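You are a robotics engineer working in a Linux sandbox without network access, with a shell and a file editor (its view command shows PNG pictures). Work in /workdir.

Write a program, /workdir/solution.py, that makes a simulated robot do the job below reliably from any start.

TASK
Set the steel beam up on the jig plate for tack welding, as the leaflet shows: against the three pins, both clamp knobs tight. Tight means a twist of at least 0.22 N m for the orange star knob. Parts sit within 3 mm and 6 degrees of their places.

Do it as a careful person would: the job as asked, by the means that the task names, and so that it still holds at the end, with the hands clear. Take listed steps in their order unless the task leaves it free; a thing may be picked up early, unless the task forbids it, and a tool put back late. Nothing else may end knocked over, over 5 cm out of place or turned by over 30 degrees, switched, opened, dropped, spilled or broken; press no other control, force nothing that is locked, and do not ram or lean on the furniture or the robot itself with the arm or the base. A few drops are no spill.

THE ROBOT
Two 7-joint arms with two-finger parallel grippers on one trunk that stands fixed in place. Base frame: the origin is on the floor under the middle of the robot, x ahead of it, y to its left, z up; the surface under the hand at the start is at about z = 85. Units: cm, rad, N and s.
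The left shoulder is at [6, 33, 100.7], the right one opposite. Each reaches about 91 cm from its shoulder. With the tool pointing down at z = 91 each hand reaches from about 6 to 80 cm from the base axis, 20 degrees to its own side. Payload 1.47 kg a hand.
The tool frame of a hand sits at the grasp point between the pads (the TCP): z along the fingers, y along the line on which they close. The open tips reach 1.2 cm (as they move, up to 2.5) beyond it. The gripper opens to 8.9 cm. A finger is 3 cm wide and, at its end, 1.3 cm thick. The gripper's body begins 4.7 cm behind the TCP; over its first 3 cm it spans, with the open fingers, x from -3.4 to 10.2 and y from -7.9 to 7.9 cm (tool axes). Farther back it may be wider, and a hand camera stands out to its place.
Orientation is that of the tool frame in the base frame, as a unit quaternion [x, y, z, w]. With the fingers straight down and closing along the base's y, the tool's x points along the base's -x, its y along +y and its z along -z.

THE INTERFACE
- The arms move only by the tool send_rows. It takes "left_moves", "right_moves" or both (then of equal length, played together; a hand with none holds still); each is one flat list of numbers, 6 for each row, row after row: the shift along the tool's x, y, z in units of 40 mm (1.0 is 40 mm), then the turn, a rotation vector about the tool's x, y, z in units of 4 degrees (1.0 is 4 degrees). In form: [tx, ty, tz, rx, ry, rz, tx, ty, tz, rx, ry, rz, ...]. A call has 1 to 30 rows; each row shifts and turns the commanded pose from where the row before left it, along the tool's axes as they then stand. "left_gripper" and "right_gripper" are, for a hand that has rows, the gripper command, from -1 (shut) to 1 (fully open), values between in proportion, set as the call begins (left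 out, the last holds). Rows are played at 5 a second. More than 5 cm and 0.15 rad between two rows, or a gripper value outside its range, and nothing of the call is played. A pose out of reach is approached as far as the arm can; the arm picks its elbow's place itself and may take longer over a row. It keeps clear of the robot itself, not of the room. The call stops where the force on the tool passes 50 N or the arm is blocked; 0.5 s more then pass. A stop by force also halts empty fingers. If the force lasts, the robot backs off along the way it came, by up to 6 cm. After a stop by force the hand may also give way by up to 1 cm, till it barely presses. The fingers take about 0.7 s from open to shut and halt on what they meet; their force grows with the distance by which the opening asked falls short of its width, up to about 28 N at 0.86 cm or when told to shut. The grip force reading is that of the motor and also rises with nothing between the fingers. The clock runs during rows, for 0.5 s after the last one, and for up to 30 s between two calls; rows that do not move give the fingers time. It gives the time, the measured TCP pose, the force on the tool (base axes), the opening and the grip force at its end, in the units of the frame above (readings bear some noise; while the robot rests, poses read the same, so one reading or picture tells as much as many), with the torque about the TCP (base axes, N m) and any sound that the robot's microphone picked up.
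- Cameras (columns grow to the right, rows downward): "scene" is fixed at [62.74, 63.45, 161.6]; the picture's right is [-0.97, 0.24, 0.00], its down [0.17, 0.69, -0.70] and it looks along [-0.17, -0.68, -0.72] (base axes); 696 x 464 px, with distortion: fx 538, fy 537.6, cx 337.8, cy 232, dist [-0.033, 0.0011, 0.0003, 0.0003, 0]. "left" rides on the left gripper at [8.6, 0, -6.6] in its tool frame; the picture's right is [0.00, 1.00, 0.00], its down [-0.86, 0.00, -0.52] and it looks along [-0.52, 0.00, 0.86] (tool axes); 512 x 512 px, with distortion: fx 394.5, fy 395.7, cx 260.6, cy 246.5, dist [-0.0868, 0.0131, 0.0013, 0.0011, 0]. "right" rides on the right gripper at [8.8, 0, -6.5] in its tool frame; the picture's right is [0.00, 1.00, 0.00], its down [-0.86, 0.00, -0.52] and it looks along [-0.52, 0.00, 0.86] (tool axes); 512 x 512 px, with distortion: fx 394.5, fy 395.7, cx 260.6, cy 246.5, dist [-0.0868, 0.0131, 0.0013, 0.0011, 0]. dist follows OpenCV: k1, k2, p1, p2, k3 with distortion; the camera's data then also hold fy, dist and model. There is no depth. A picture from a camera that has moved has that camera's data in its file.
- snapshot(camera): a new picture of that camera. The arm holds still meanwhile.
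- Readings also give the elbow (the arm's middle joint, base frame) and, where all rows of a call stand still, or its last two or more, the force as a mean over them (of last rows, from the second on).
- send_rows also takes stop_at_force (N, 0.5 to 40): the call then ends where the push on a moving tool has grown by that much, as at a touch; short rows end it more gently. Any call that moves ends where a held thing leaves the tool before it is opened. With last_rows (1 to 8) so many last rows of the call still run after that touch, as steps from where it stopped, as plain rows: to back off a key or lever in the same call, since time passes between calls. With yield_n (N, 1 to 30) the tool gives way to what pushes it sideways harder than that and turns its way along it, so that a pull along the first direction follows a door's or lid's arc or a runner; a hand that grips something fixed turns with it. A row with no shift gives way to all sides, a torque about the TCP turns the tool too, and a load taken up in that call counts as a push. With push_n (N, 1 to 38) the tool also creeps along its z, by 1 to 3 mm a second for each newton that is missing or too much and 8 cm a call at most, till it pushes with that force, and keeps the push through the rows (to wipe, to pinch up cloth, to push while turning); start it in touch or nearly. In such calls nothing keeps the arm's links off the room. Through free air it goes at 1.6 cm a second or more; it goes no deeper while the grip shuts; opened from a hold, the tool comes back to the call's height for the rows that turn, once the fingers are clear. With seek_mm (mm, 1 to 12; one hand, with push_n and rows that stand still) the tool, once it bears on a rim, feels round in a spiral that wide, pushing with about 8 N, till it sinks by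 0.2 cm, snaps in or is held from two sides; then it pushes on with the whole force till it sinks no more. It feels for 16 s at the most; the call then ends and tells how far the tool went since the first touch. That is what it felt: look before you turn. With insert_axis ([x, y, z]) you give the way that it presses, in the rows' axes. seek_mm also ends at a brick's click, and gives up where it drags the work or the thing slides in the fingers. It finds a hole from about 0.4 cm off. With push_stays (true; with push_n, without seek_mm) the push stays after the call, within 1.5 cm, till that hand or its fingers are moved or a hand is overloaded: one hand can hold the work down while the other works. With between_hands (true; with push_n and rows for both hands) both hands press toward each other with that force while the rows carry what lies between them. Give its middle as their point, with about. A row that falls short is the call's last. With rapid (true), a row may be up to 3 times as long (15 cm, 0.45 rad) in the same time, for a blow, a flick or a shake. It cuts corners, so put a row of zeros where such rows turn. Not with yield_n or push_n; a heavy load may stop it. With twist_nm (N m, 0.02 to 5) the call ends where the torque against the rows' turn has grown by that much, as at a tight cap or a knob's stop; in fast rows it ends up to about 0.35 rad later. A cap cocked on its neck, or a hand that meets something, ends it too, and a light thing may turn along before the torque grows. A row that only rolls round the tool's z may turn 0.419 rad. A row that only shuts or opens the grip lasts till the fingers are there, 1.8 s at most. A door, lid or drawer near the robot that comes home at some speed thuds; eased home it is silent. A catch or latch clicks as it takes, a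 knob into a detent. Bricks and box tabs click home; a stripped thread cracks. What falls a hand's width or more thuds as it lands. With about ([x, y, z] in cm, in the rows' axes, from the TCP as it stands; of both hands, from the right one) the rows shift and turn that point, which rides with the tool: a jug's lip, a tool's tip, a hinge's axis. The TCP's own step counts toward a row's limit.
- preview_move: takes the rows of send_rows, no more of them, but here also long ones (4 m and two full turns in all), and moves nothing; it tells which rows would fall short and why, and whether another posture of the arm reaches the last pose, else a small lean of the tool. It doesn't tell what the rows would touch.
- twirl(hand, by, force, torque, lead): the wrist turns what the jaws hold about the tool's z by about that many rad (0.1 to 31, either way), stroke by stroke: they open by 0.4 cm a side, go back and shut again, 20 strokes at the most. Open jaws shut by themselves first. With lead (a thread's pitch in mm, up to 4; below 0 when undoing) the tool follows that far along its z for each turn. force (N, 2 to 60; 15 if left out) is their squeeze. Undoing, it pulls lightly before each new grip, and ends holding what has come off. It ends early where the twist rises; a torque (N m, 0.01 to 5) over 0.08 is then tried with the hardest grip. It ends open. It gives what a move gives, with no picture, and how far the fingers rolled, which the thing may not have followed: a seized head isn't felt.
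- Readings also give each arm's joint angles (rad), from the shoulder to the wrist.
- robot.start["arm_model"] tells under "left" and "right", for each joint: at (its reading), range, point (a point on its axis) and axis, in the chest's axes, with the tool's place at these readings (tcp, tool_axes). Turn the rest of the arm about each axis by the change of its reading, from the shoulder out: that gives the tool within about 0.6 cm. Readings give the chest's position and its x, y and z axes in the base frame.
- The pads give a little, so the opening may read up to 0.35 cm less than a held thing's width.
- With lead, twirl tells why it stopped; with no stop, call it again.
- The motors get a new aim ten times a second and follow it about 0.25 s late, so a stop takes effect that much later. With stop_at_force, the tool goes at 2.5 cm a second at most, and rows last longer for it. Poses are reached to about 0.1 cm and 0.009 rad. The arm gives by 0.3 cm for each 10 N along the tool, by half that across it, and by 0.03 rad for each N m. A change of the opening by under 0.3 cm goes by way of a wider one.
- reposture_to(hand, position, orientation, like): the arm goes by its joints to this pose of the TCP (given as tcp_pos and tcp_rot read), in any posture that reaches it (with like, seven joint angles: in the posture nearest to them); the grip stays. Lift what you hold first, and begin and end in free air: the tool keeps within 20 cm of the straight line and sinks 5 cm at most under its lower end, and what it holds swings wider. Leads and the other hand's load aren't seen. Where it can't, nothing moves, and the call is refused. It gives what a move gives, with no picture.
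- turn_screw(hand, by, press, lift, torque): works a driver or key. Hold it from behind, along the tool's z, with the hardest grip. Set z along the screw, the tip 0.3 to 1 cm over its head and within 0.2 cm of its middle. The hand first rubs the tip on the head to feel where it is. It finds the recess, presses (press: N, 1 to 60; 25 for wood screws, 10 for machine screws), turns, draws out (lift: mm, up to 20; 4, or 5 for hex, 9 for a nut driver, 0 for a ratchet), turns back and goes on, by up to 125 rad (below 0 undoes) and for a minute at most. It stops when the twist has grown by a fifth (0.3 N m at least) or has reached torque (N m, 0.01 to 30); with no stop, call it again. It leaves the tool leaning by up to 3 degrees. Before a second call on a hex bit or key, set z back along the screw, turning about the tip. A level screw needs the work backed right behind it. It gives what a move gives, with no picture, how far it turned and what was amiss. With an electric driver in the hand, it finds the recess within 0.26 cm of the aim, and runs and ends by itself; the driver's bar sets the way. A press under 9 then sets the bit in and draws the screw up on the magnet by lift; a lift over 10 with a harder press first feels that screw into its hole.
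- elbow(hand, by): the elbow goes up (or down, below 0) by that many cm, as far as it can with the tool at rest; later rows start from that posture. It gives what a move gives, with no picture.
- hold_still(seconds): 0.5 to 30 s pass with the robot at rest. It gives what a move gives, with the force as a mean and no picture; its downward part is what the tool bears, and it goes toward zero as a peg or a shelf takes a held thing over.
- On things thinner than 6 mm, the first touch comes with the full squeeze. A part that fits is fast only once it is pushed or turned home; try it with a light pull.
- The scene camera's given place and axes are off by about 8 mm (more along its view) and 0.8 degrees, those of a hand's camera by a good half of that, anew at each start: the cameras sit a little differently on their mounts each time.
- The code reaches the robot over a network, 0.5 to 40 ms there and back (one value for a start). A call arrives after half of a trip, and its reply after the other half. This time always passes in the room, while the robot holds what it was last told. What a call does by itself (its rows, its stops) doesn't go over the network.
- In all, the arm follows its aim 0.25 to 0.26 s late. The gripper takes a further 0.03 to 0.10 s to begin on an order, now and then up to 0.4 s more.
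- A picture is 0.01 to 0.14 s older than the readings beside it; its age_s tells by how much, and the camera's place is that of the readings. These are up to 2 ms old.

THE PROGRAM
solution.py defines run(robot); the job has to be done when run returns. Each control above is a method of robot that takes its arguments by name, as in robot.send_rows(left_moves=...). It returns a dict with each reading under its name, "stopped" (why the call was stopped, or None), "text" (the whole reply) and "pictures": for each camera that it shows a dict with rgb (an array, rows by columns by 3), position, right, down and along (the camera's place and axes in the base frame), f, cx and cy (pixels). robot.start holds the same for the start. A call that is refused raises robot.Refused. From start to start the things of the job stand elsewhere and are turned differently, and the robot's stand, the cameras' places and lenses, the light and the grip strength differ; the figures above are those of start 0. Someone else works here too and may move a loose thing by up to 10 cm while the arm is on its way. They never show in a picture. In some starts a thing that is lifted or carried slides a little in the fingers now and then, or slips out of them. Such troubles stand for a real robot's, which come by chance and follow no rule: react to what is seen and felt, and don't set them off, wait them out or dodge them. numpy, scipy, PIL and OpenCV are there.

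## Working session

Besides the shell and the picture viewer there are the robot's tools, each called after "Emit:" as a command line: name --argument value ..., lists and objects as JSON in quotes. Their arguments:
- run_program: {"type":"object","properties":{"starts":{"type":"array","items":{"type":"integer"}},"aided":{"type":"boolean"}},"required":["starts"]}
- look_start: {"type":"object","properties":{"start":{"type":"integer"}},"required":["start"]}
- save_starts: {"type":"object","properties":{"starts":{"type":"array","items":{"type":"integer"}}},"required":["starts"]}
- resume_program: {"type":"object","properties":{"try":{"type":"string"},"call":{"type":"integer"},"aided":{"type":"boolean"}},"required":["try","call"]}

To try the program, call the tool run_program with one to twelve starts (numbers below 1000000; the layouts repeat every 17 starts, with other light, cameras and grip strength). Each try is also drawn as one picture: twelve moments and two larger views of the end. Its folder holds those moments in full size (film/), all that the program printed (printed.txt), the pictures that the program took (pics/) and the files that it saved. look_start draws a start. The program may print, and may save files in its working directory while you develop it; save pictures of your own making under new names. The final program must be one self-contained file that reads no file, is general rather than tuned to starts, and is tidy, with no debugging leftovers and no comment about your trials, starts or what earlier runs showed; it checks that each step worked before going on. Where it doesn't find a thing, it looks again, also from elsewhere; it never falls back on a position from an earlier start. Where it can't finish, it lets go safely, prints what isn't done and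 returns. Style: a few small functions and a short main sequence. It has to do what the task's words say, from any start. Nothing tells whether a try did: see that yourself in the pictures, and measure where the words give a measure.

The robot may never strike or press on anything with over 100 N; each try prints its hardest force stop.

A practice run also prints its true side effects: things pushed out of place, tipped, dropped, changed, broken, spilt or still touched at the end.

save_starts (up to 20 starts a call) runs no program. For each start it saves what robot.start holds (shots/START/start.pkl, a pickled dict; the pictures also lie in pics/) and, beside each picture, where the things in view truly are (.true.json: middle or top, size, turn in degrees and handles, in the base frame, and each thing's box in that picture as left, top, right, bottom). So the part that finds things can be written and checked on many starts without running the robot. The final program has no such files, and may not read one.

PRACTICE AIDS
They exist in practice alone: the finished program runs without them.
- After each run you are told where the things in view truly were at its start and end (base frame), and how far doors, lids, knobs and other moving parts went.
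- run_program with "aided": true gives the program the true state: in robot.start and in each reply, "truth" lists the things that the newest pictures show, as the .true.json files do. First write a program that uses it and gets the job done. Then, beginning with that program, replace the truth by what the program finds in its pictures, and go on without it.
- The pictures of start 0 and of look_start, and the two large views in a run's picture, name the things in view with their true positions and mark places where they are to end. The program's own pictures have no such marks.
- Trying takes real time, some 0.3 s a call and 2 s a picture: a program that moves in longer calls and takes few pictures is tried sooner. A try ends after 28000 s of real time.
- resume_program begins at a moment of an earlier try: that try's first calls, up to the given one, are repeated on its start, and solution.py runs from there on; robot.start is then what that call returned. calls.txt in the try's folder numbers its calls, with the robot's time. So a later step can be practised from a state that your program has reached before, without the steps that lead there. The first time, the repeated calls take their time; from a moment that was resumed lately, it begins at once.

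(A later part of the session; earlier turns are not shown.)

View /workdir/pics/a.png

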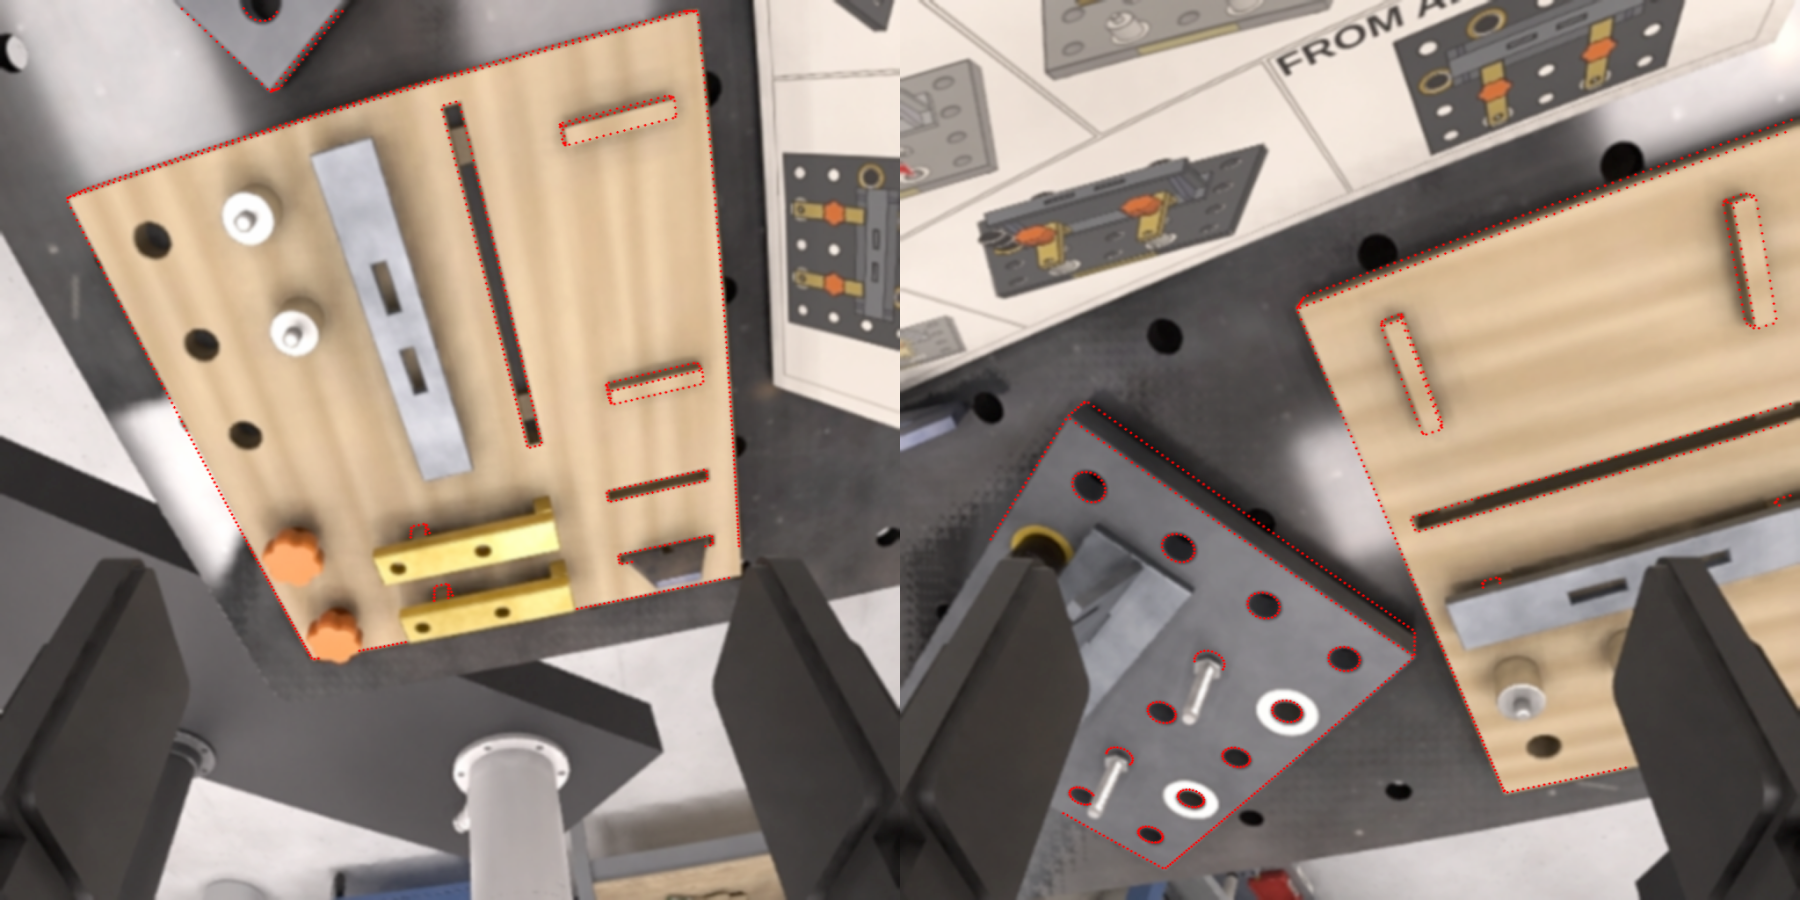

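```bash
cd /workdir/dev; ls; wc -l src/*; cat src/a_*.py src/b_*.py
```

```text
base.py
build.py
cal0.py
cal15.npy
cal15b.npy
devtail.py
drops.pkl
drops.py
e1.py
geo.py
lg
m1.py
m2.py
m3.py
ov.py
sheet.py
src
src_v1
src_v2
sub.py
t1.py
t10.py
t11.py
t12.py
t13.py
t14.py
t15.py
t16.py
t17.py
t18.py
t19.py
t2.py
t20.py
t21.py
t22.py
t23.py
t24.py
t25.py
t3.py
t4.py
t5.py
t6.py
t7.py
t8.py
t9.py
w15.pkl
x1.py
x2.py
x3.py
x4.py
x5.py
xlib.py
  110 src/a_geometry.py
  227 src/b_shapes.py
  248 src/c_vision.py
  146 src/d_arm.py
  336 src/e_bench.py
  204 src/f_grasps.py
  153 src/g_handling.py
   88 src/h_plate.py
  221 src/i_job.py
 1733 total
"""Sets a steel beam up on a jig plate and clamps it, in the order of the leaflet.

Every part is known by its shape. The hand camera is calibrated on the plate's rings, parts are
found by fitting their edges to pictures, and each part is carried, felt into its place and checked.
Lengths are in cm; a pose is a 4 x 4 matrix in the base frame.
"""
import contextlib
import functools
import itertools
from dataclasses import dataclass

import cv2
import numpy as np
from numpy.linalg import inv, norm
from scipy.spatial import ConvexHull
from scipy.spatial.transform import Rotation


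class Trouble(Exception):
    """A step did not work out."""


# ---------------------------------------------------------------- geometry

UP = np.array([0.0, 0.0, 1.0])


def shift(x=0.0, y=0.0, z=0.0):
    pose = np.eye(4)
    pose[:3, 3] = x, y, z
    return pose


def twist(step):
    """The pose given by a shift and a rotation vector."""
    pose = shift(*step[:3])
    pose[:3, :3] = cv2.Rodrigues(np.array(step[3:], float))[0]
    return pose


def turn(x=0.0, y=0.0, z=0.0):
    """A rotation vector in degrees, as a pose."""
    return twist([0, 0, 0, *np.radians([x, y, z])])


def about(point, motion):
    return shift(*point) @ motion @ shift(*-np.asarray(point))


def carry(pose, points):
    """Some points, moved by a pose (or by each of many)."""
    return np.asarray(points, float) @ pose[..., :3, :3].swapaxes(-1, -2) + (pose[:3, 3] if pose.ndim == 2 else pose[:, None, :3, 3])


def unit(v):
    return v / (norm(v, axis=-1, keepdims=True) + 1e-12)


def rotvec(pose):
    return Rotation.from_matrix(pose[:3, :3]).as_rotvec()


def heading(pose):
    return np.degrees(np.arctan2(pose[1, 0], pose[0, 0]))


def angle(a, b):
    return np.degrees(np.arccos(np.clip(unit(a) @ unit(b), -1, 1)))


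def grid(*axes):
    return np.array(list(itertools.product(*axes)), float)


def circle(radius, z, x=0.0, y=0.0, sides=24):
    a = np.linspace(0, 2 * np.pi, sides, endpoint=False)
    return np.c_[x + radius * np.cos(a), y + radius * np.sin(a), np.full(sides, z)]


def rectangle(xs, ys, z):
    return grid(xs, ys, [z])[[0, 1, 3, 2]]


def barrel(radius, z0, z1, x=0.0, y=0.0):
    return np.vstack([circle(radius, z, x, y, 10) for z in (z0, z1)])


def faces(corners):
    """The planes that bound the convex hull of some points, always twelve of them."""
    planes = np.unique(ConvexHull(corners).equations.round(5), axis=0)
    return np.resize(planes, (12, 4))


def depth_outside(points, solids):
    """How far each point is outside the nearest solid (below 0: inside)."""
    heights = np.c_[points, np.ones(len(points))] @ solids.reshape(-1, 4).T
    return heights.reshape(len(points), -1, 12).max(2).min(1)


def hidden(points, eye, solids):
    """Which points a solid hides from the eye."""
    planes = solids.reshape(-1, 4)
    here = (points @ planes[:, :3].T + planes[:, 3] + 0.03).reshape(len(points), -1, 12)
    there = (planes[:, :3] @ eye + planes[:, 3] + 0.03).reshape(-1, 12)
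    crossing = here / (here - there + 1e-9)
    enter = np.where(here >= there, crossing, 0).max(2).clip(0)
    leave = np.where(here < there, crossing, 1).min(2).clip(max=1)
    return (leave > enter).any(1)


# ---------------------------------------------------------------- the things, by their shapes

def edge_points(loops, spacing=0.3):
    """Points along closed outlines, and the direction of the outline at each."""
    points, tangents = [], []
    for loop in loops:
        sides = [loop] if len(loop) == 2 else zip(loop, np.roll(loop, -1, axis=0))
        for a, b in sides:
            count = max(1, round(norm(b - a) / spacing))
            points += [a + (b - a) * (i + 0.5) / count for i in range(count)]
            tangents += [unit(b - a)] * count
    return np.array(points), np.array(tangents)


def prism(outline, through):
    """The edges of an outline drawn out along a vector."""
    outline = np.array(outline, float)
    return [outline, outline + through] + [np.array([p, p + through]) for p in outline]


class Shape:
    """Convex blocks, visible edges and round sides (radius, bottom, top) of a kind of thing."""

    def __init__(self, name, blocks, edges, rounds=(), folds=1, flips=False, spacing=0.3):
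        self.name, self.blocks, self.rounds, self.folds = name, blocks, rounds, folds
        self.corners = np.vstack(blocks)
        self.solids = np.array([faces(b) for b in blocks])
        self.points, self.tangents = edge_points(edges, spacing)
        self.centre = (self.corners.min(0) + self.corners.max(0)) / 2
        self.cloud = np.vstack([self.corners, self.points])
        self.radius = norm(self.corners - self.centre, axis=1).max()
        self.symmetries = np.array([turn(z=yaw) @ about(self.centre, turn(x=flip))
                                    for flip in (0, 180)[:1 + flips] for yaw in range(0, 360, 360 // (folds or 24))])

    def outline(self, eye):
        """Edge points and their directions, with the round sides as they look from the eye."""
        points, tangents = [self.points], [self.tangents]
        for radius, z0, z1 in self.rounds:
            spread = np.arccos(min(1.0, radius / (norm(eye[:2]) + 1e-9)))
            for a in np.arctan2(eye[1], eye[0]) + np.array([-spread, spread]):
                side = grid([radius * np.cos(a)], [radius * np.sin(a)], np.arange(z0 + 0.15, z1, 0.25))
                points.append(side)
                tangents.append(np.tile(UP, (len(side), 1)))
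        return np.vstack(points), np.vstack(tangents)


PIN_HOLES = [(-5, 7.5), (5, 7.5), (-10, 2.5)]
POST_HOLES = [(-5, -7.5), (5, -7.5)]
STUDS = [(-5, -2.5), (5, -2.5)]
STUD_TOP = 3.7
PLATE_THICKNESS, BOARD_THICKNESS = 1.9, 2.0
HALF_BEAM = 8.68
NOTCH = 7.35


def box_edges(xs, ys, zs):
    return prism(rectangle(xs, ys, zs[0]), (zs[1] - zs[0]) * UP)


def plate_shapes():
    """The plate with the edges by which it is found, and the same with all its edges."""
    body = (-12.5, 12.5), (-10, 10), (0, -PLATE_THICKNESS)
    studs = [barrel(r, 0, top, *at) for at in STUDS for r, top in ((0.42, STUD_TOP), (0.75, 0.5))]
    rings = [circle(r, 0, *at) for at in PIN_HOLES + POST_HOLES for r in (0.91, 1.65)]
    holes = [circle(0.8, 0, *at) for at in grid(range(-10, 11, 5), (-7.5, -2.5, 2.5, 7.5))]
    return (Shape("jig plate", [grid(*body)] + studs, rings + box_edges(*body)[:1], spacing=1.0),
            Shape("jig plate", [grid(*body)] + studs, box_edges(*body) + holes))


def board_shapes():
    """The board with the edges by which it is found, and the same with all its edges."""
    boxes = [((-16, 16), (-14.5, 14.5), (0, -BOARD_THICKNESS))]
    boxes += [((x - 0.4, x + 0.4), ys, (0, 0.9)) for x in (-12.6, 0.55) for ys in ((8.1, 12.9), (-2.2, -0.2))]
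    boxes += [((x - 0.9, x + 0.9), (-4.5, -3.6), (0, 1.4)) for x in (7.5, 12.5)]
    blocks, edges = [grid(*box) for box in boxes], [edge for box in boxes for edge in box_edges(*box)]
    slots = [rectangle((-15, 3), (3.3, 4.1), 0)] + [rectangle((x - 0.4, x + 0.4), (7.1, 12.9), 0) for x in (7.5, 12.5)]
    return Shape("parts board", blocks, edges[:1], folds=2, spacing=0.6), Shape("parts board", blocks, edges + slots)


def turned_shape(name, *steps):
    """Round steps on a shank with a tapered end."""
    rounds = [(0.77, -1.2, 0), *steps]
    rims = [circle(r, z) for r, z0, z1 in rounds for z in (z0, z1)] + [circle(0.6, -1.4)]
    return Shape(name, [barrel(*r) for r in ((0.77, -1.4, 0), *steps)], rims, rounds, folds=0)


def flange_shape(name, half_width, slot_at):
    xs, ys = (-HALF_BEAM, HALF_BEAM), (-half_width, half_width)
    slots = [rectangle((x - 1.28, x + 1.28), (-0.39, 0.39), z) for x in (-slot_at, slot_at) for z in (0, 0.6)]
    return Shape(name, [grid(xs, ys, (0, 0.6))], box_edges(xs, ys, (0, 0.6)) + slots, folds=2, flips=True)


def web_shape():
    half = [(2.3, 0), (2.3, -0.5), (4.7, -0.5), (4.7, 0), (HALF_BEAM, 0), (HALF_BEAM, 4.5), (7.75, 4.5),
            (7.7, 2.3), (7.0, 2.3), (6.95, 4.5), (3.4, 4.5), (3.4, 4.95), (1.0, 4.95), (1.0, 4.5)]
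    outline = [(x, -0.3, z) for x, z in half + [(-x, z) for x, z in half[::-1]]]
    blocks = [((-HALF_BEAM, HALF_BEAM), (0, 2.3)), ((-6.95, 6.95), (2.3, 4.5))]
    for s in (-1, 1):
        blocks += [((7.7 * s, HALF_BEAM * s), (2.3, 4.5)), ((s, 3.4 * s), (4.5, 4.95)), ((2.3 * s, 4.7 * s), (-0.5, 0))]
    return Shape("web", [grid(xs, (-0.3, 0.3), zs) for xs, zs in blocks], prism(outline, [0, 0.6, 0]), folds=2)


def gusset_shape():
    half = [(0.35, 2.3), (0.35, 0), (2.7, 0), (2.7, 0.3), (1.3, 4.4)]
    outline = np.array([(-0.3, y, z) for y, z in half + [(-y, z) for y, z in half[::-1]]])
    return Shape("gusset", [np.vstack([outline, outline + [0.6, 0, 0]])], prism(outline, [0.6, 0, 0]),
                 folds=2, spacing=0.2)


def strap_shape():
    outline = [(-1.08, y, z) for y, z in [(-6.2, 0), (3.35, 0), (3.35, -1.4), (4.25, -1.4), (4.25, 1), (-6.2, 1)]]
    holes = [circle(0.48, z, 0, y, 16) for y in (0, -5) for z in (0, 1)]
    blocks = [grid((-1.08, 1.08), (-6.2, 4.25), (0, 1)), grid((-1.08, 1.08), (3.35, 4.25), (-1.4, 0))]
    return Shape("clamp strap", blocks, prism(outline, [2.16, 0, 0]) + holes)


def knob_shape():
    a = np.radians(np.arange(0, 360, 7.5))
    off = (a + np.pi / 6) % (np.pi / 3) - np.pi / 6
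    rims = [circle(0.88, 0)]
    for lobe, z in ((0.67, 2.58), (0.7, 1.25)):
        radius = 1.03 * np.cos(off) + np.sqrt(lobe ** 2 - (1.03 * np.sin(off)) ** 2)
        rims.append(np.c_[radius * np.cos(a), radius * np.sin(a), np.full(len(a), z)])
    blocks = [barrel(0.88, 0, 1.25), np.vstack([circle(1.7, z, sides=6) for z in (1.25, 2.6)])]
    return Shape("star knob", blocks, rims, [(0.88, 0, 1.25)], folds=6)


def slab_shape(name, corners):
    return Shape(name, [corners], [corners], spacing=5.0)


PLATE, WHOLE_PLATE = plate_shapes()
BOARD, WHOLE_BOARD = board_shapes()
PIN = turned_shape("locating pin", (1.21, 0.02, 2.98))
POST = turned_shape("heel post", (1.13, 0.04, 2.0), (0.37, 2.0, 2.75))
WIDE, NARROW = flange_shape("wide flange", 2.8, 3.5), flange_shape("narrow flange", 1.39, 2.2)
WEB, GUSSET, STRAP, KNOB = web_shape(), gusset_shape(), strap_shape(), knob_shape()


@dataclass(eq=False)
class Thing:
    shape: Shape
    pose: np.ndarray
    step: object = None  # the step by which it was set into the jig

    @property
    def solids(self):
        return self.shape.solids @ inv(self.pose)

    @property
    def corners(self):
        return carry(self.pose, self.shape.corners)

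    @property
    def cloud(self):
        return carry(self.pose, self.shape.cloud)

    @property
    def centre(self):
        return carry(self.pose, self.shape.centre)


def tip_depth(opening):
    """How far the fingertips reach beyond the TCP."""
    return np.sqrt(5.9 ** 2 - (opening / 2 - 0.8) ** 2) - 3.41


def finger_blocks(opening):
    """Pads and linkages in the tool frame, each as its eight corners."""
    inner, tip = opening / 2, tip_depth(opening)
    blocks = []
    for side in (-1, 1):
        pad = grid((-1.55, 1.55), (inner, inner + 1.35), (tip - 4.3, tip))
        link = np.vstack([rectangle((-1.7, 1.7), (inner + 0.1, inner + 1.7), tip - 3.6),
                          rectangle((-1.7, 1.7), (min(inner + 0.6, 2.0), max(inner + 3.6, 5.6)), tip - 7.2)])
        blocks += [pad * [1, side, 1], link * [1, side, 1]]
    return blocks


@functools.cache
def hand_shape(opening):
    """Fingers, palm, camera and wrist in the tool frame."""
    blocks = finger_blocks(opening) + [grid((-3.4, 3.4), (-7.9, 7.9), (-12, -4.7)),
                                       grid((3, 11.3), (-3.5, 3.5), (-11, -4.7)),
                                       grid((-5.6, 5.6), (-5.6, 5.6), (-30, -8))]
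    lines = [np.array(pair) for block in blocks for pair in itertools.combinations(block, 2)]
    return Shape("hand", blocks, lines, spacing=1.2)


def gap(one, other):
    """About how far two things are apart (below 0: they overlap)."""
    return min(depth_outside(a.cloud, b.solids).min() for a, b in ((one, other), (other, one)))


def mismatch(shape, pose, other):
    """How far the farthest corner of a shape moves from one pose to another, whichever way round it is taken."""
    change = inv(pose) @ other @ shape.symmetries - np.eye(4)
    return norm(change[:, :3, :3] @ shape.corners.T + change[:, :3, 3:], axis=1).max(1).min()


class Relief:
    """How high some things stand, as a map of the room before the robot."""
    CELL, CORNER, SIZE = 0.2, np.array([0, -70]), np.array([600, 750])

    def __init__(self, things):
        self.maps = {0: np.zeros(self.SIZE[::-1], np.float32)}
        for thing in things:
            for block, planes in zip(thing.shape.blocks, thing.solids):
                self.add(carry(thing.pose, block), planes[planes[:, 2] > 0.05])

    def cells(self, points):
        return np.rint((points[..., :2] - self.CORNER) / self.CELL).astype(np.int32)

    def add(self, corners, roofs):
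        covered = cv2.fillConvexPoly(np.zeros(self.SIZE[::-1], np.uint8), cv2.convexHull(self.cells(corners)), 1)
        rows, columns = np.nonzero(covered)
        places = np.c_[columns, rows] * self.CELL + self.CORNER
        tops = (-(places @ roofs[:, :2].T + roofs[:, 3]) / roofs[:, 2]).min(1).clip(max=corners[:, 2].max())
        self.maps[0][rows, columns] = np.maximum(self.maps[0][rows, columns], tops)

    def depths(self, points, margin=0):
        """How far each point is below the highest thing within a margin round it."""
        if margin not in self.maps:
            disc = cv2.getStructuringElement(cv2.MORPH_ELLIPSE, (2 * round(margin / self.CELL) + 1,) * 2)
            self.maps[margin] = cv2.dilate(self.maps[0], disc)
        cells = self.cells(points).clip(0, self.SIZE - 1)
        return self.maps[margin][cells[..., 1], cells[..., 0]] - points[..., 2]
```

```bash
cd /workdir/dev; cat src/c_*.py src/d_*.py
```

```text
# ---------------------------------------------------------------- seeing

class View:
    """One picture: where it was taken from, its colour gradients, and the fingers that show in it."""

    def __init__(self, picture, mount=None, tool=None, opening=0.0):
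        axes = np.array([picture["right"], picture["down"], picture["along"]], float).T
        self.stated = shift(*picture["position"])
        self.stated[:3, :3] = Rotation.from_matrix(axes).as_matrix()
        self.mount = np.eye(4) if mount is None else mount
        self.focus = np.array([picture["f"], picture.get("fy", picture["f"])])
        self.middle = np.array([picture["cx"], picture["cy"]])
        self.dist = picture.get("dist", np.zeros(5))
        self.colour = cv2.GaussianBlur(np.asarray(picture["rgb"], np.float32), (0, 0), 0.8)
        self.size = np.array(self.colour.shape[1::-1])
        self.slopes = [cv2.Sobel(self.colour, cv2.CV_32F, 1 - i, i, scale=1 / 8) for i in (0, 1)]
        gx, gy = self.slopes
        power = (gx * gx + gy * gy).sum(2)
        self.faint = float(np.clip(2.5 * np.sqrt(np.percentile(power, 40)), 3.0, 7.0))
        doubled = np.dstack([(gx * gx - gy * gy).sum(2), 2 * (gx * gy).sum(2)])
        self.edges = doubled / (power + (2 * self.faint) ** 2)[..., None]
        self.tool = tool  #dbg
        self.finger_corners = [] if tool is None else [carry(tool, b) for b in finger_blocks(opening)]
        self.fingers = np.reshape([faces(b) - [0, 0, 0, 0.12] for b in self.finger_corners], (-1, 12, 4))

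    @property
    def camera(self):
        return self.stated @ self.mount

    def project(self, points, camera=None):
        local = carry(inv(self.camera if camera is None else camera), points)
        x, y = np.moveaxis((local[..., :2] / local[..., 2:].clip(0.1)).clip(-1.3, 1.3), -1, 0)
        k1, k2, p1, p2, k3 = self.dist
        r2 = x * x + y * y
        bend = 1 + r2 * (k1 + r2 * (k2 + r2 * k3))
        u = x * bend + 2 * p1 * x * y + p2 * (r2 + 2 * x * x)
        v = y * bend + p1 * (r2 + 2 * y * y) + 2 * p2 * x * y
        return np.stack([u, v], -1) * self.focus + self.middle

    def shows(self, points, solids=()):
        pixels = self.project(points)
        seen = ((pixels > 4) & (pixels < self.size - 5)).all(-1)
        blockers = np.concatenate([self.fingers, *solids])
        if seen.any() and len(blockers):
            seen[seen] = ~hidden(points[seen], self.camera[:3, 3], blockers)
        return seen

    def trace(self, thing, others):
        """The thing's visible edge points (in its own frame), their pixels and their normals in the picture."""
        points, tangents = thing.shape.outline(carry(inv(thing.pose), self.camera[:3, 3]))
        solids = [thing.solids] + [t.solids for t in others if t is not thing]
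        seen = self.shows(carry(thing.pose, points), solids)
        points, tangents = points[seen], tangents[seen]
        pixels = self.project(carry(thing.pose, points))
        along = unit(self.project(carry(thing.pose, points + 0.02 * tangents)) - pixels)
        return points, pixels, along[:, ::-1] * [1, -1]

    def strange_edges(self, known, blur):
        """The edges that no known thing accounts for, spread out, and where the fingers leave the view free."""
        strange, free = np.ones(self.size[::-1], np.float32), np.ones(self.size[::-1], np.float32)
        for thing in known:
            for pixel in self.trace(thing, known)[1]:
                cv2.circle(strange, np.rint(pixel).astype(int).tolist(), 3, 0, -1)
        for block in self.finger_corners:
            outline = cv2.convexHull(self.project(block).astype(np.int32))
            cv2.polylines(cv2.fillConvexPoly(free, outline, 0), [outline], True, 0, 9)
        spread = cv2.GaussianBlur(self.edges * (strange * free)[..., None], (0, 0), blur)
        spread /= np.hypot(norm(spread, axis=2), 0.6 / (1 + blur))[..., None]
        return np.dstack([spread, free])

    def nearest_edges(self, pixels, normals, reach):
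        """How far along each normal the likeliest edge lies, and how clear it is (0 to 1)."""
        steps = np.arange(-reach - 0.5, reach + 0.6, 0.25)
        spots = pixels[:, None] + normals[:, None] * steps[:, None]
        gx, gy = (sample(g, spots, cv2.INTER_CUBIC) for g in self.slopes)
        nx, ny = normals.T[:, :, None, None]
        across, along = norm(gx * nx + gy * ny, axis=2), norm(gx * ny - gy * nx, axis=2)
        peak = (across >= np.roll(across, 1, 1)) & (across >= np.roll(across, -1, 1)) & (across > 1.7 * along)
        peak[:, [0, -1]] = False
        clear = peak * across ** 2 / (across ** 2 + self.faint ** 2)
        best = (clear * across ** 0.3 * np.exp(-0.5 * (steps / reach) ** 2)).argmax(1)
        return steps[best], clear[np.arange(len(best)), best]

    def best_offset(self, pixels, normals, reach):
        """The shift in the picture that lays an outline best on the edges there."""
        offsets = grid(*[np.arange(-reach, reach + 1, 1.5)] * 2)
        nx, ny = normals.T
        found = sample(self.edges, pixels + offsets[:, None])
        score = (found * np.c_[nx * nx - ny * ny, 2 * nx * ny]).sum(2).mean(1)
        return offsets[np.argmax(score - 0.02 * norm(offsets, axis=1) / reach)]


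def sample(image, pixels, method=cv2.INTER_LINEAR):
    return cv2.remap(image, np.asarray(pixels, np.float32), None, method)


RESTING = np.array([1, 1, 0, 0, 0, 0.2])
LOOSE = np.array([1, 1, 0.5, 0.2, 0.2, 0.2])
MOUNT = np.array([0.5, 0.5, 0.5, 0.01, 0.01, 0.01])
FIXED = np.zeros(6)


def align(things, views, others, spread, frame=None, mount_spread=FIXED, capture=0, reaches=(4, 3, 2, 2)):
    """Moves things, as one body, and perhaps the camera's mount till their edges lie on those in the views.

    spread says how far the body may be off, along and about the axes of frame (level, if none is given).
    """
    frame = shift(*things[0].centre) if frame is None else frame
    poses, mount = [t.pose for t in things], views[0].mount.copy()
    scale = np.r_[spread, mount_spread]
    if len(things) == 1 and not things[0].shape.folds and abs(frame[:3, 2] @ poses[0][:3, 2]) > 0.9:
        scale[5] = 0
    free = np.flatnonzero(scale)

    def settle(x):
        step = np.zeros(12)
        step[free] = x * scale[free]
        for thing, pose in zip(things, poses):
            thing.pose = frame @ twist(step[:6]) @ inv(frame) @ pose
        if mount_spread.any():
            views[0].mount[:] = mount @ twist(step[6:])

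    def misfit(x):
        settle(x)
        return np.concatenate([((v.project(carry(t.pose, points)) - found) * normals).sum(1)
                               for v, t, points, found, normals, _ in matches])

    x = np.zeros(len(free))
    for number, reach in enumerate(reaches):
        matches = match_edges(things, views, others, reach, capture if number == 0 else 0)
        if not matches:
            break
        clear = np.concatenate([m[-1] for m in matches])
        first = misfit(x)
        slopes = np.array([misfit(x + 1e-3 * e) - first for e in np.eye(len(x))]).T / 1e-3
        change, weight = np.zeros(len(x)), 0.3 * clear
        for width in (2.0, 1.0, 0.5, 0.3, 0.3):
            normal = slopes.T * weight
            change = -np.linalg.solve(normal @ slopes + np.eye(len(x)), normal @ first + x)
            weight = 0.3 * clear / (1 + ((first + slopes @ change) / (width * reach)) ** 2)
        x = x + change
        settle(x)


def match_edges(things, views, others, reach, capture):
    """For each thing in each view: edge points, where they were found, their normals and how clear they are."""
    matches = []
    for view in views:
        traces = [(t, *view.trace(t, others)) for t in things]
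        traces = [t for t in traces if len(t[1]) >= 8]
        offset = np.zeros(2)
        if capture and traces:
            offset = view.best_offset(*(np.vstack([t[i] for t in traces]) for i in (2, 3)), capture)
        for thing, points, pixels, normals in traces:
            distance, clear = view.nearest_edges(pixels + offset, normals, reach)
            matches.append((view, thing, points, pixels + offset + normals * distance[:, None], normals, clear))
    return matches


def agreement(things, views, others):
    """The share of the things' visible edges that the views show where they should be."""
    clear = [m[-1] for m in match_edges(things, views, others, 1.0, 0)]
    return float(np.concatenate(clear).sum() / (sum(map(len, clear)) + 6)) if clear else 0.0


class EdgeField:
    """How clearly some views show an edge at each point of a box over the bench, for any direction of that edge."""

    def __init__(self, views, centre, half, heights, cell, known=(), relief=None):
        steps = np.arange(-half, half, cell)
        self.cell, self.corner = cell, np.array([centre[0] - half, centre[1] - half, heights[0]])
        self.size, self.sights, self.layers = np.array([len(steps), len(steps), len(heights)]), [], {}
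        points = np.stack(np.meshgrid(heights, centre[1] + steps, centre[0] + steps, indexing="ij")[::-1], -1)
        points, seen = points.reshape(-1, len(steps), 3), 0
        for view in views:
            local = carry(inv(view.camera), points).astype(np.float32)
            blur = 0.45 * cell * view.focus[0] / norm(view.camera[:3, 3] - centre)
            cosine, sine, free = cv2.split(sample(view.strange_edges(known, blur), view.project(points)))
            self.sights.append((view.camera[:3, :3], *cv2.split(local[..., :2] / local[..., 2:].clip(1)), cosine, sine))
            seen = seen + free
        self.scale = 100 / (0.5 + np.maximum(seen, 0.6 * len(views)))
        if relief:
            self.scale *= relief.depths(points) < 0

    def along(self, way):
        """The clearness in per cent of edges that run along a vector of whole numbers; below 0 where edges cross it."""
        way = max(tuple(way), tuple(-w for w in way))
        if way not in self.layers:
            total = 0
            for axes, x, y, cosine, sine in self.sights:
                tx, ty, tz = (unit(np.array(way)) @ axes).tolist()
                u, v = tx - x * tz, ty - y * tz
                total = total + (cosine * (v * v - u * u) - 2 * sine * u * v) / (u * u + v * v + 0.1)
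            self.layers[way] = (total * self.scale).astype(np.int16).reshape(self.size[::-1])
        return self.layers[way]

    def best_place(self, points, tangents):
        """The shift that lays edge points best on the edges in the box, with its score."""
        cells = np.rint(points / self.cell).astype(int)
        low = cells.min(0)
        nx, ny, nz = (self.size - (cells.max(0) - low)).tolist()
        if min(nx, ny, nz) < 1:
            return 0.0, self.corner
        total = np.zeros((nz, ny, nx), np.int16)
        for (x, y, z), way in zip((cells - low).tolist(), np.rint(3 * tangents).astype(int).tolist()):
            total += self.along(way)[z:z + nz, y:y + ny, x:x + nx]
        at = np.unravel_index(total.argmax(), total.shape)
        return total[at] / (100 * (len(points) + 10)), self.corner + self.cell * (at[::-1] - low)

    def search(self, shape, tilts=(np.eye(4),), count=1):
        """The likeliest poses, with their scores, of a shape that is tilted in one of some ways and turned any way."""
        found, distinct = [], []
        for tilt in tilts:
            points, tangents = seen_from_above(shape, tilt)
            span = 360 / (shape.folds or 360) if abs(tilt[2, 2]) > 0.999 else 360
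            for yaw in np.arange(0, span, min(90 * self.cell / shape.radius, 12)):
                spin = turn(z=yaw)
                score, place = self.best_place(carry(spin, points), carry(spin, tangents))
                found.append((score, shift(*place) @ spin @ tilt))
        for score, pose in sorted(found, key=lambda f: -f[0]):
            if all(mismatch(shape, pose, other) > 1 for _, other in distinct):
                distinct.append((score, pose))
            if len(distinct) == count:
                break
        return distinct


def seen_from_above(shape, tilt):
    """Some of the edge points of a tilted shape that show from all round above it."""
    points, tangents = shape.outline(100 * tilt[2, :3])
    eyes = carry(inv(tilt), circle(40, 100, sides=4))
    kept = np.flatnonzero(sum(hidden(points, eye, shape.solids) for eye in eyes) <= 1)
    kept = kept[::1 + len(kept) // (90 if shape.radius < 12 else 250)]
    return carry(tilt, points[kept]), carry(tilt, tangents[kept])


@functools.cache
def all_tilts(shape):
    """Enough tilts of a shape to come near to any way in which it can lie."""
    n = np.arange(1500)
    z, a = 1 - (2 * n + 1) / len(n), 2.39996 * n
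    ups = np.vstack([np.eye(3)[::-1], -np.eye(3), np.c_[np.sqrt(1 - z * z)[:, None] * np.c_[np.cos(a), np.sin(a)], z]])
    corners, tilts, known = shape.corners - shape.centre, [], np.full((1, len(shape.corners)), np.inf)
    for up in ups:
        if np.ptp(corners @ up) < 8 and abs(known - corners @ up).max(1).min() > min(0.9, 0.25 * shape.radius):
            known = np.vstack([known] + [corners @ (up @ s[:3, :3]) for s in shape.symmetries])
            tilts.append(turn(*unit(np.cross(up, UP) + [1e-6, 0, 0]) * angle(up, UP)))
    return tilts
# ---------------------------------------------------------------- the arms

DOWN = turn(x=180)
HAND, CRANK, STRETCH = 24.68, 7.6, 64.87
CAMERA_SLANT = np.radians(31)
CAMERA_AT = np.array([8.7, 0, -6.55])


def raised(pose, height):
    return shift(z=height) @ pose


def moved(pose, offset):
    return shift(*offset) @ pose


def eased(count):
    """Shares of a way, for about that many rows at full speed, that start and end gently."""
    pace = np.r_[0.45, np.ones(max(int(np.ceil(count - 0.9)), 0)), 0.45]
    return np.cumsum(pace) / pace.sum()


def rows_through(start, poses):
    """The rows that take the tool from a pose through some others."""
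    rows = []
    for before, pose in zip([start, *poses], poses):
        step = inv(before) @ pose
        count = int(max(norm(step[:3, 3]) / 4.9, norm(rotvec(step)) / 0.148)) + 1
        part = twist([0, 0, 0, *rotvec(step) / count])[:3, :3]
        rows += [np.r_[step[:3, 3] @ np.linalg.matrix_power(part, i) / 4, rotvec(step) / np.radians(4)] / count
                 for i in range(count)]
    return rows


class Arm:
    """One arm with its gripper, its camera and what it holds."""

    def __init__(self, robot, side):
        self.robot, self.side = robot, side
        self.shoulder = np.add(robot.start["chest position"], robot.start["arm_model"][side]["point"][0])
        self.outward = np.sign(self.shoulder[1])
        self.mount = np.eye(4)
        self.load = self.hold = None
        self.read(robot.start)

    def read(self, reply):
        self.pose = shift(*reply[self.side + "_tcp_pos"])
        self.pose[:3, :3] = Rotation.from_quat(reply[self.side + "_tcp_rot"]).as_matrix()
        self.opening = reply[self.side + "_gripper_width"]
        self.joints = np.array(reply[self.side + "_joint angles"])
        self.force = np.array(reply[self.side + "_force"])
        if self.load:
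            self.load.pose = self.pose @ inv(self.hold.tool)
        return reply

    @property
    def hand(self):
        return Thing(hand_shape(round(self.opening, 1)), self.pose)

    def spare_reach(self, tool):
        """How much farther the arm could stretch at this pose (or at each of many)."""
        axis = tool[..., :3, 2]
        wrist = tool[..., :3, 3] - HAND * axis - self.shoulder
        return STRETCH - np.hypot((wrist * axis).sum(-1), norm(np.cross(wrist, axis), axis=-1) - CRANK)

    @property
    def easy_roll(self):
        return np.clip(self.roll(self.pose), 60, 300)

    def bearing(self, position):
        back = self.shoulder - position
        return np.degrees(np.arctan2(back[..., 1], back[..., 0]))

    def roll(self, tool):
        """The hand's turn about its axis. The wrist cannot pass 0, where the camera is toward the shoulder."""
        x = tool[..., :2, 0] + tool[..., :2, 2] * tool[..., 2:3, 0] / (1.0001 - tool[..., 2:3, 2])
        return (np.degrees(np.arctan2(x[..., 1], x[..., 0])) - self.bearing(tool[..., :3, 3])) % 360

    def split(self, tool):
        """A pose as position, lean and roll."""
        lean = unit(np.cross(-UP, tool[:3, 2])) * angle(-UP, tool[:3, 2])
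        return np.r_[tool[:3, 3], lean[:2], self.roll(tool)]

    def join(self, q):
        return shift(*q[:3]) @ turn(*q[3:5]) @ turn(z=q[5] + self.bearing(q[:3])) @ DOWN

    def within_reach(self, tool, pivot=None):
        """The pose, leaning outward as far as the arm needs."""
        if pivot is None:
            pivot = (tool @ inv(self.hold.tool))[:3, 3] if self.load else carry(tool, 2 * UP)
        lean = about(pivot, turn(*0.5 * unit(np.cross(pivot - self.shoulder, UP))))
        for _ in range(90):
            if self.spare_reach(tool) > 0.4:
                break
            tool = lean @ tool
        return tool

    def viewpoint(self, target, distance, roll):
        """The pose from which the camera looks at a point."""
        tool = self.join(np.r_[target, 0, 0, roll])
        aimed_at = CAMERA_AT + distance * np.array([-np.sin(CAMERA_SLANT), 0, np.cos(CAMERA_SLANT)])
        return self.within_reach(tool @ shift(*-aimed_at), target)

    def way(self, start, goal, step):
        """Poses from one to another, a row apart."""
        a, b = self.split(start), self.split(goal)
        swing = norm([*(b - a)[3:5], b[5] + self.bearing(b[:3]) - a[5] - self.bearing(a[:3])
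                      - 360 * round((self.bearing(b[:3]) - self.bearing(a[:3])) / 360)])
        return [self.join(a + (b - a) * s) for s in eased(max(norm(b[:3] - a[:3]) / step, swing / 7.5))]

    def play(self, poses, opening=None, **options):
        """Moves through the poses; tells why it stopped, if it did."""
        rows = rows_through(self.pose, poses)
        if opening is not None:
            options[self.side + "_gripper"] = float(np.clip(opening / 4.45 - 1, -1, 1))
        for first in range(0, len(rows), 30):
            options[self.side + "_moves"] = np.ravel(rows[first:first + 30]).tolist()
            stopped = self.read(self.robot.send_rows(**options))["stopped"]
            if self.load and self.opening < self.hold.width - 0.45:
                raise Trouble(f"the {self.load.shape.name} slipped from the fingers")
            if stopped:
                return stopped
        return None

    def go(self, goal, step, **options):
        """Moves straight to a pose, by so much per row, leaning on the way if it must."""
        return self.play([self.within_reach(p) for p in self.way(self.pose, goal, step)], **options)

    def slide(self, offset, step=2.0, **options):
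        """Shifts the tool by so much per row."""
        count = max(1, int(np.ceil(norm(offset) / step)))
        return self.play([moved(self.pose, offset * (i + 1) / count) for i in range(count)], **options)

    def face_forward(self):
        """Takes the posture in which the elbow leans toward the hand; the hand comes back to its pose."""
        toward = np.radians(self.bearing(self.pose[:3, 3]) % 360 - 180)
        like = [-self.outward * toward, 0.2, 0, 1.6, 0, 1.4, self.joints[6]]
        self.read(self.robot.reposture_to(hand=self.side, position=self.pose[:3, 3].tolist(), like=list(map(float, like)),
                                          orientation=Rotation.from_matrix(self.pose[:3, :3]).as_quat().tolist()))

    def set_opening(self, opening):
        self.play([self.pose], opening)

    def look(self):
        picture = self.robot.snapshot(camera=self.side)["pictures"][self.side]
        return View(picture, self.mount, self.pose, self.opening)
```

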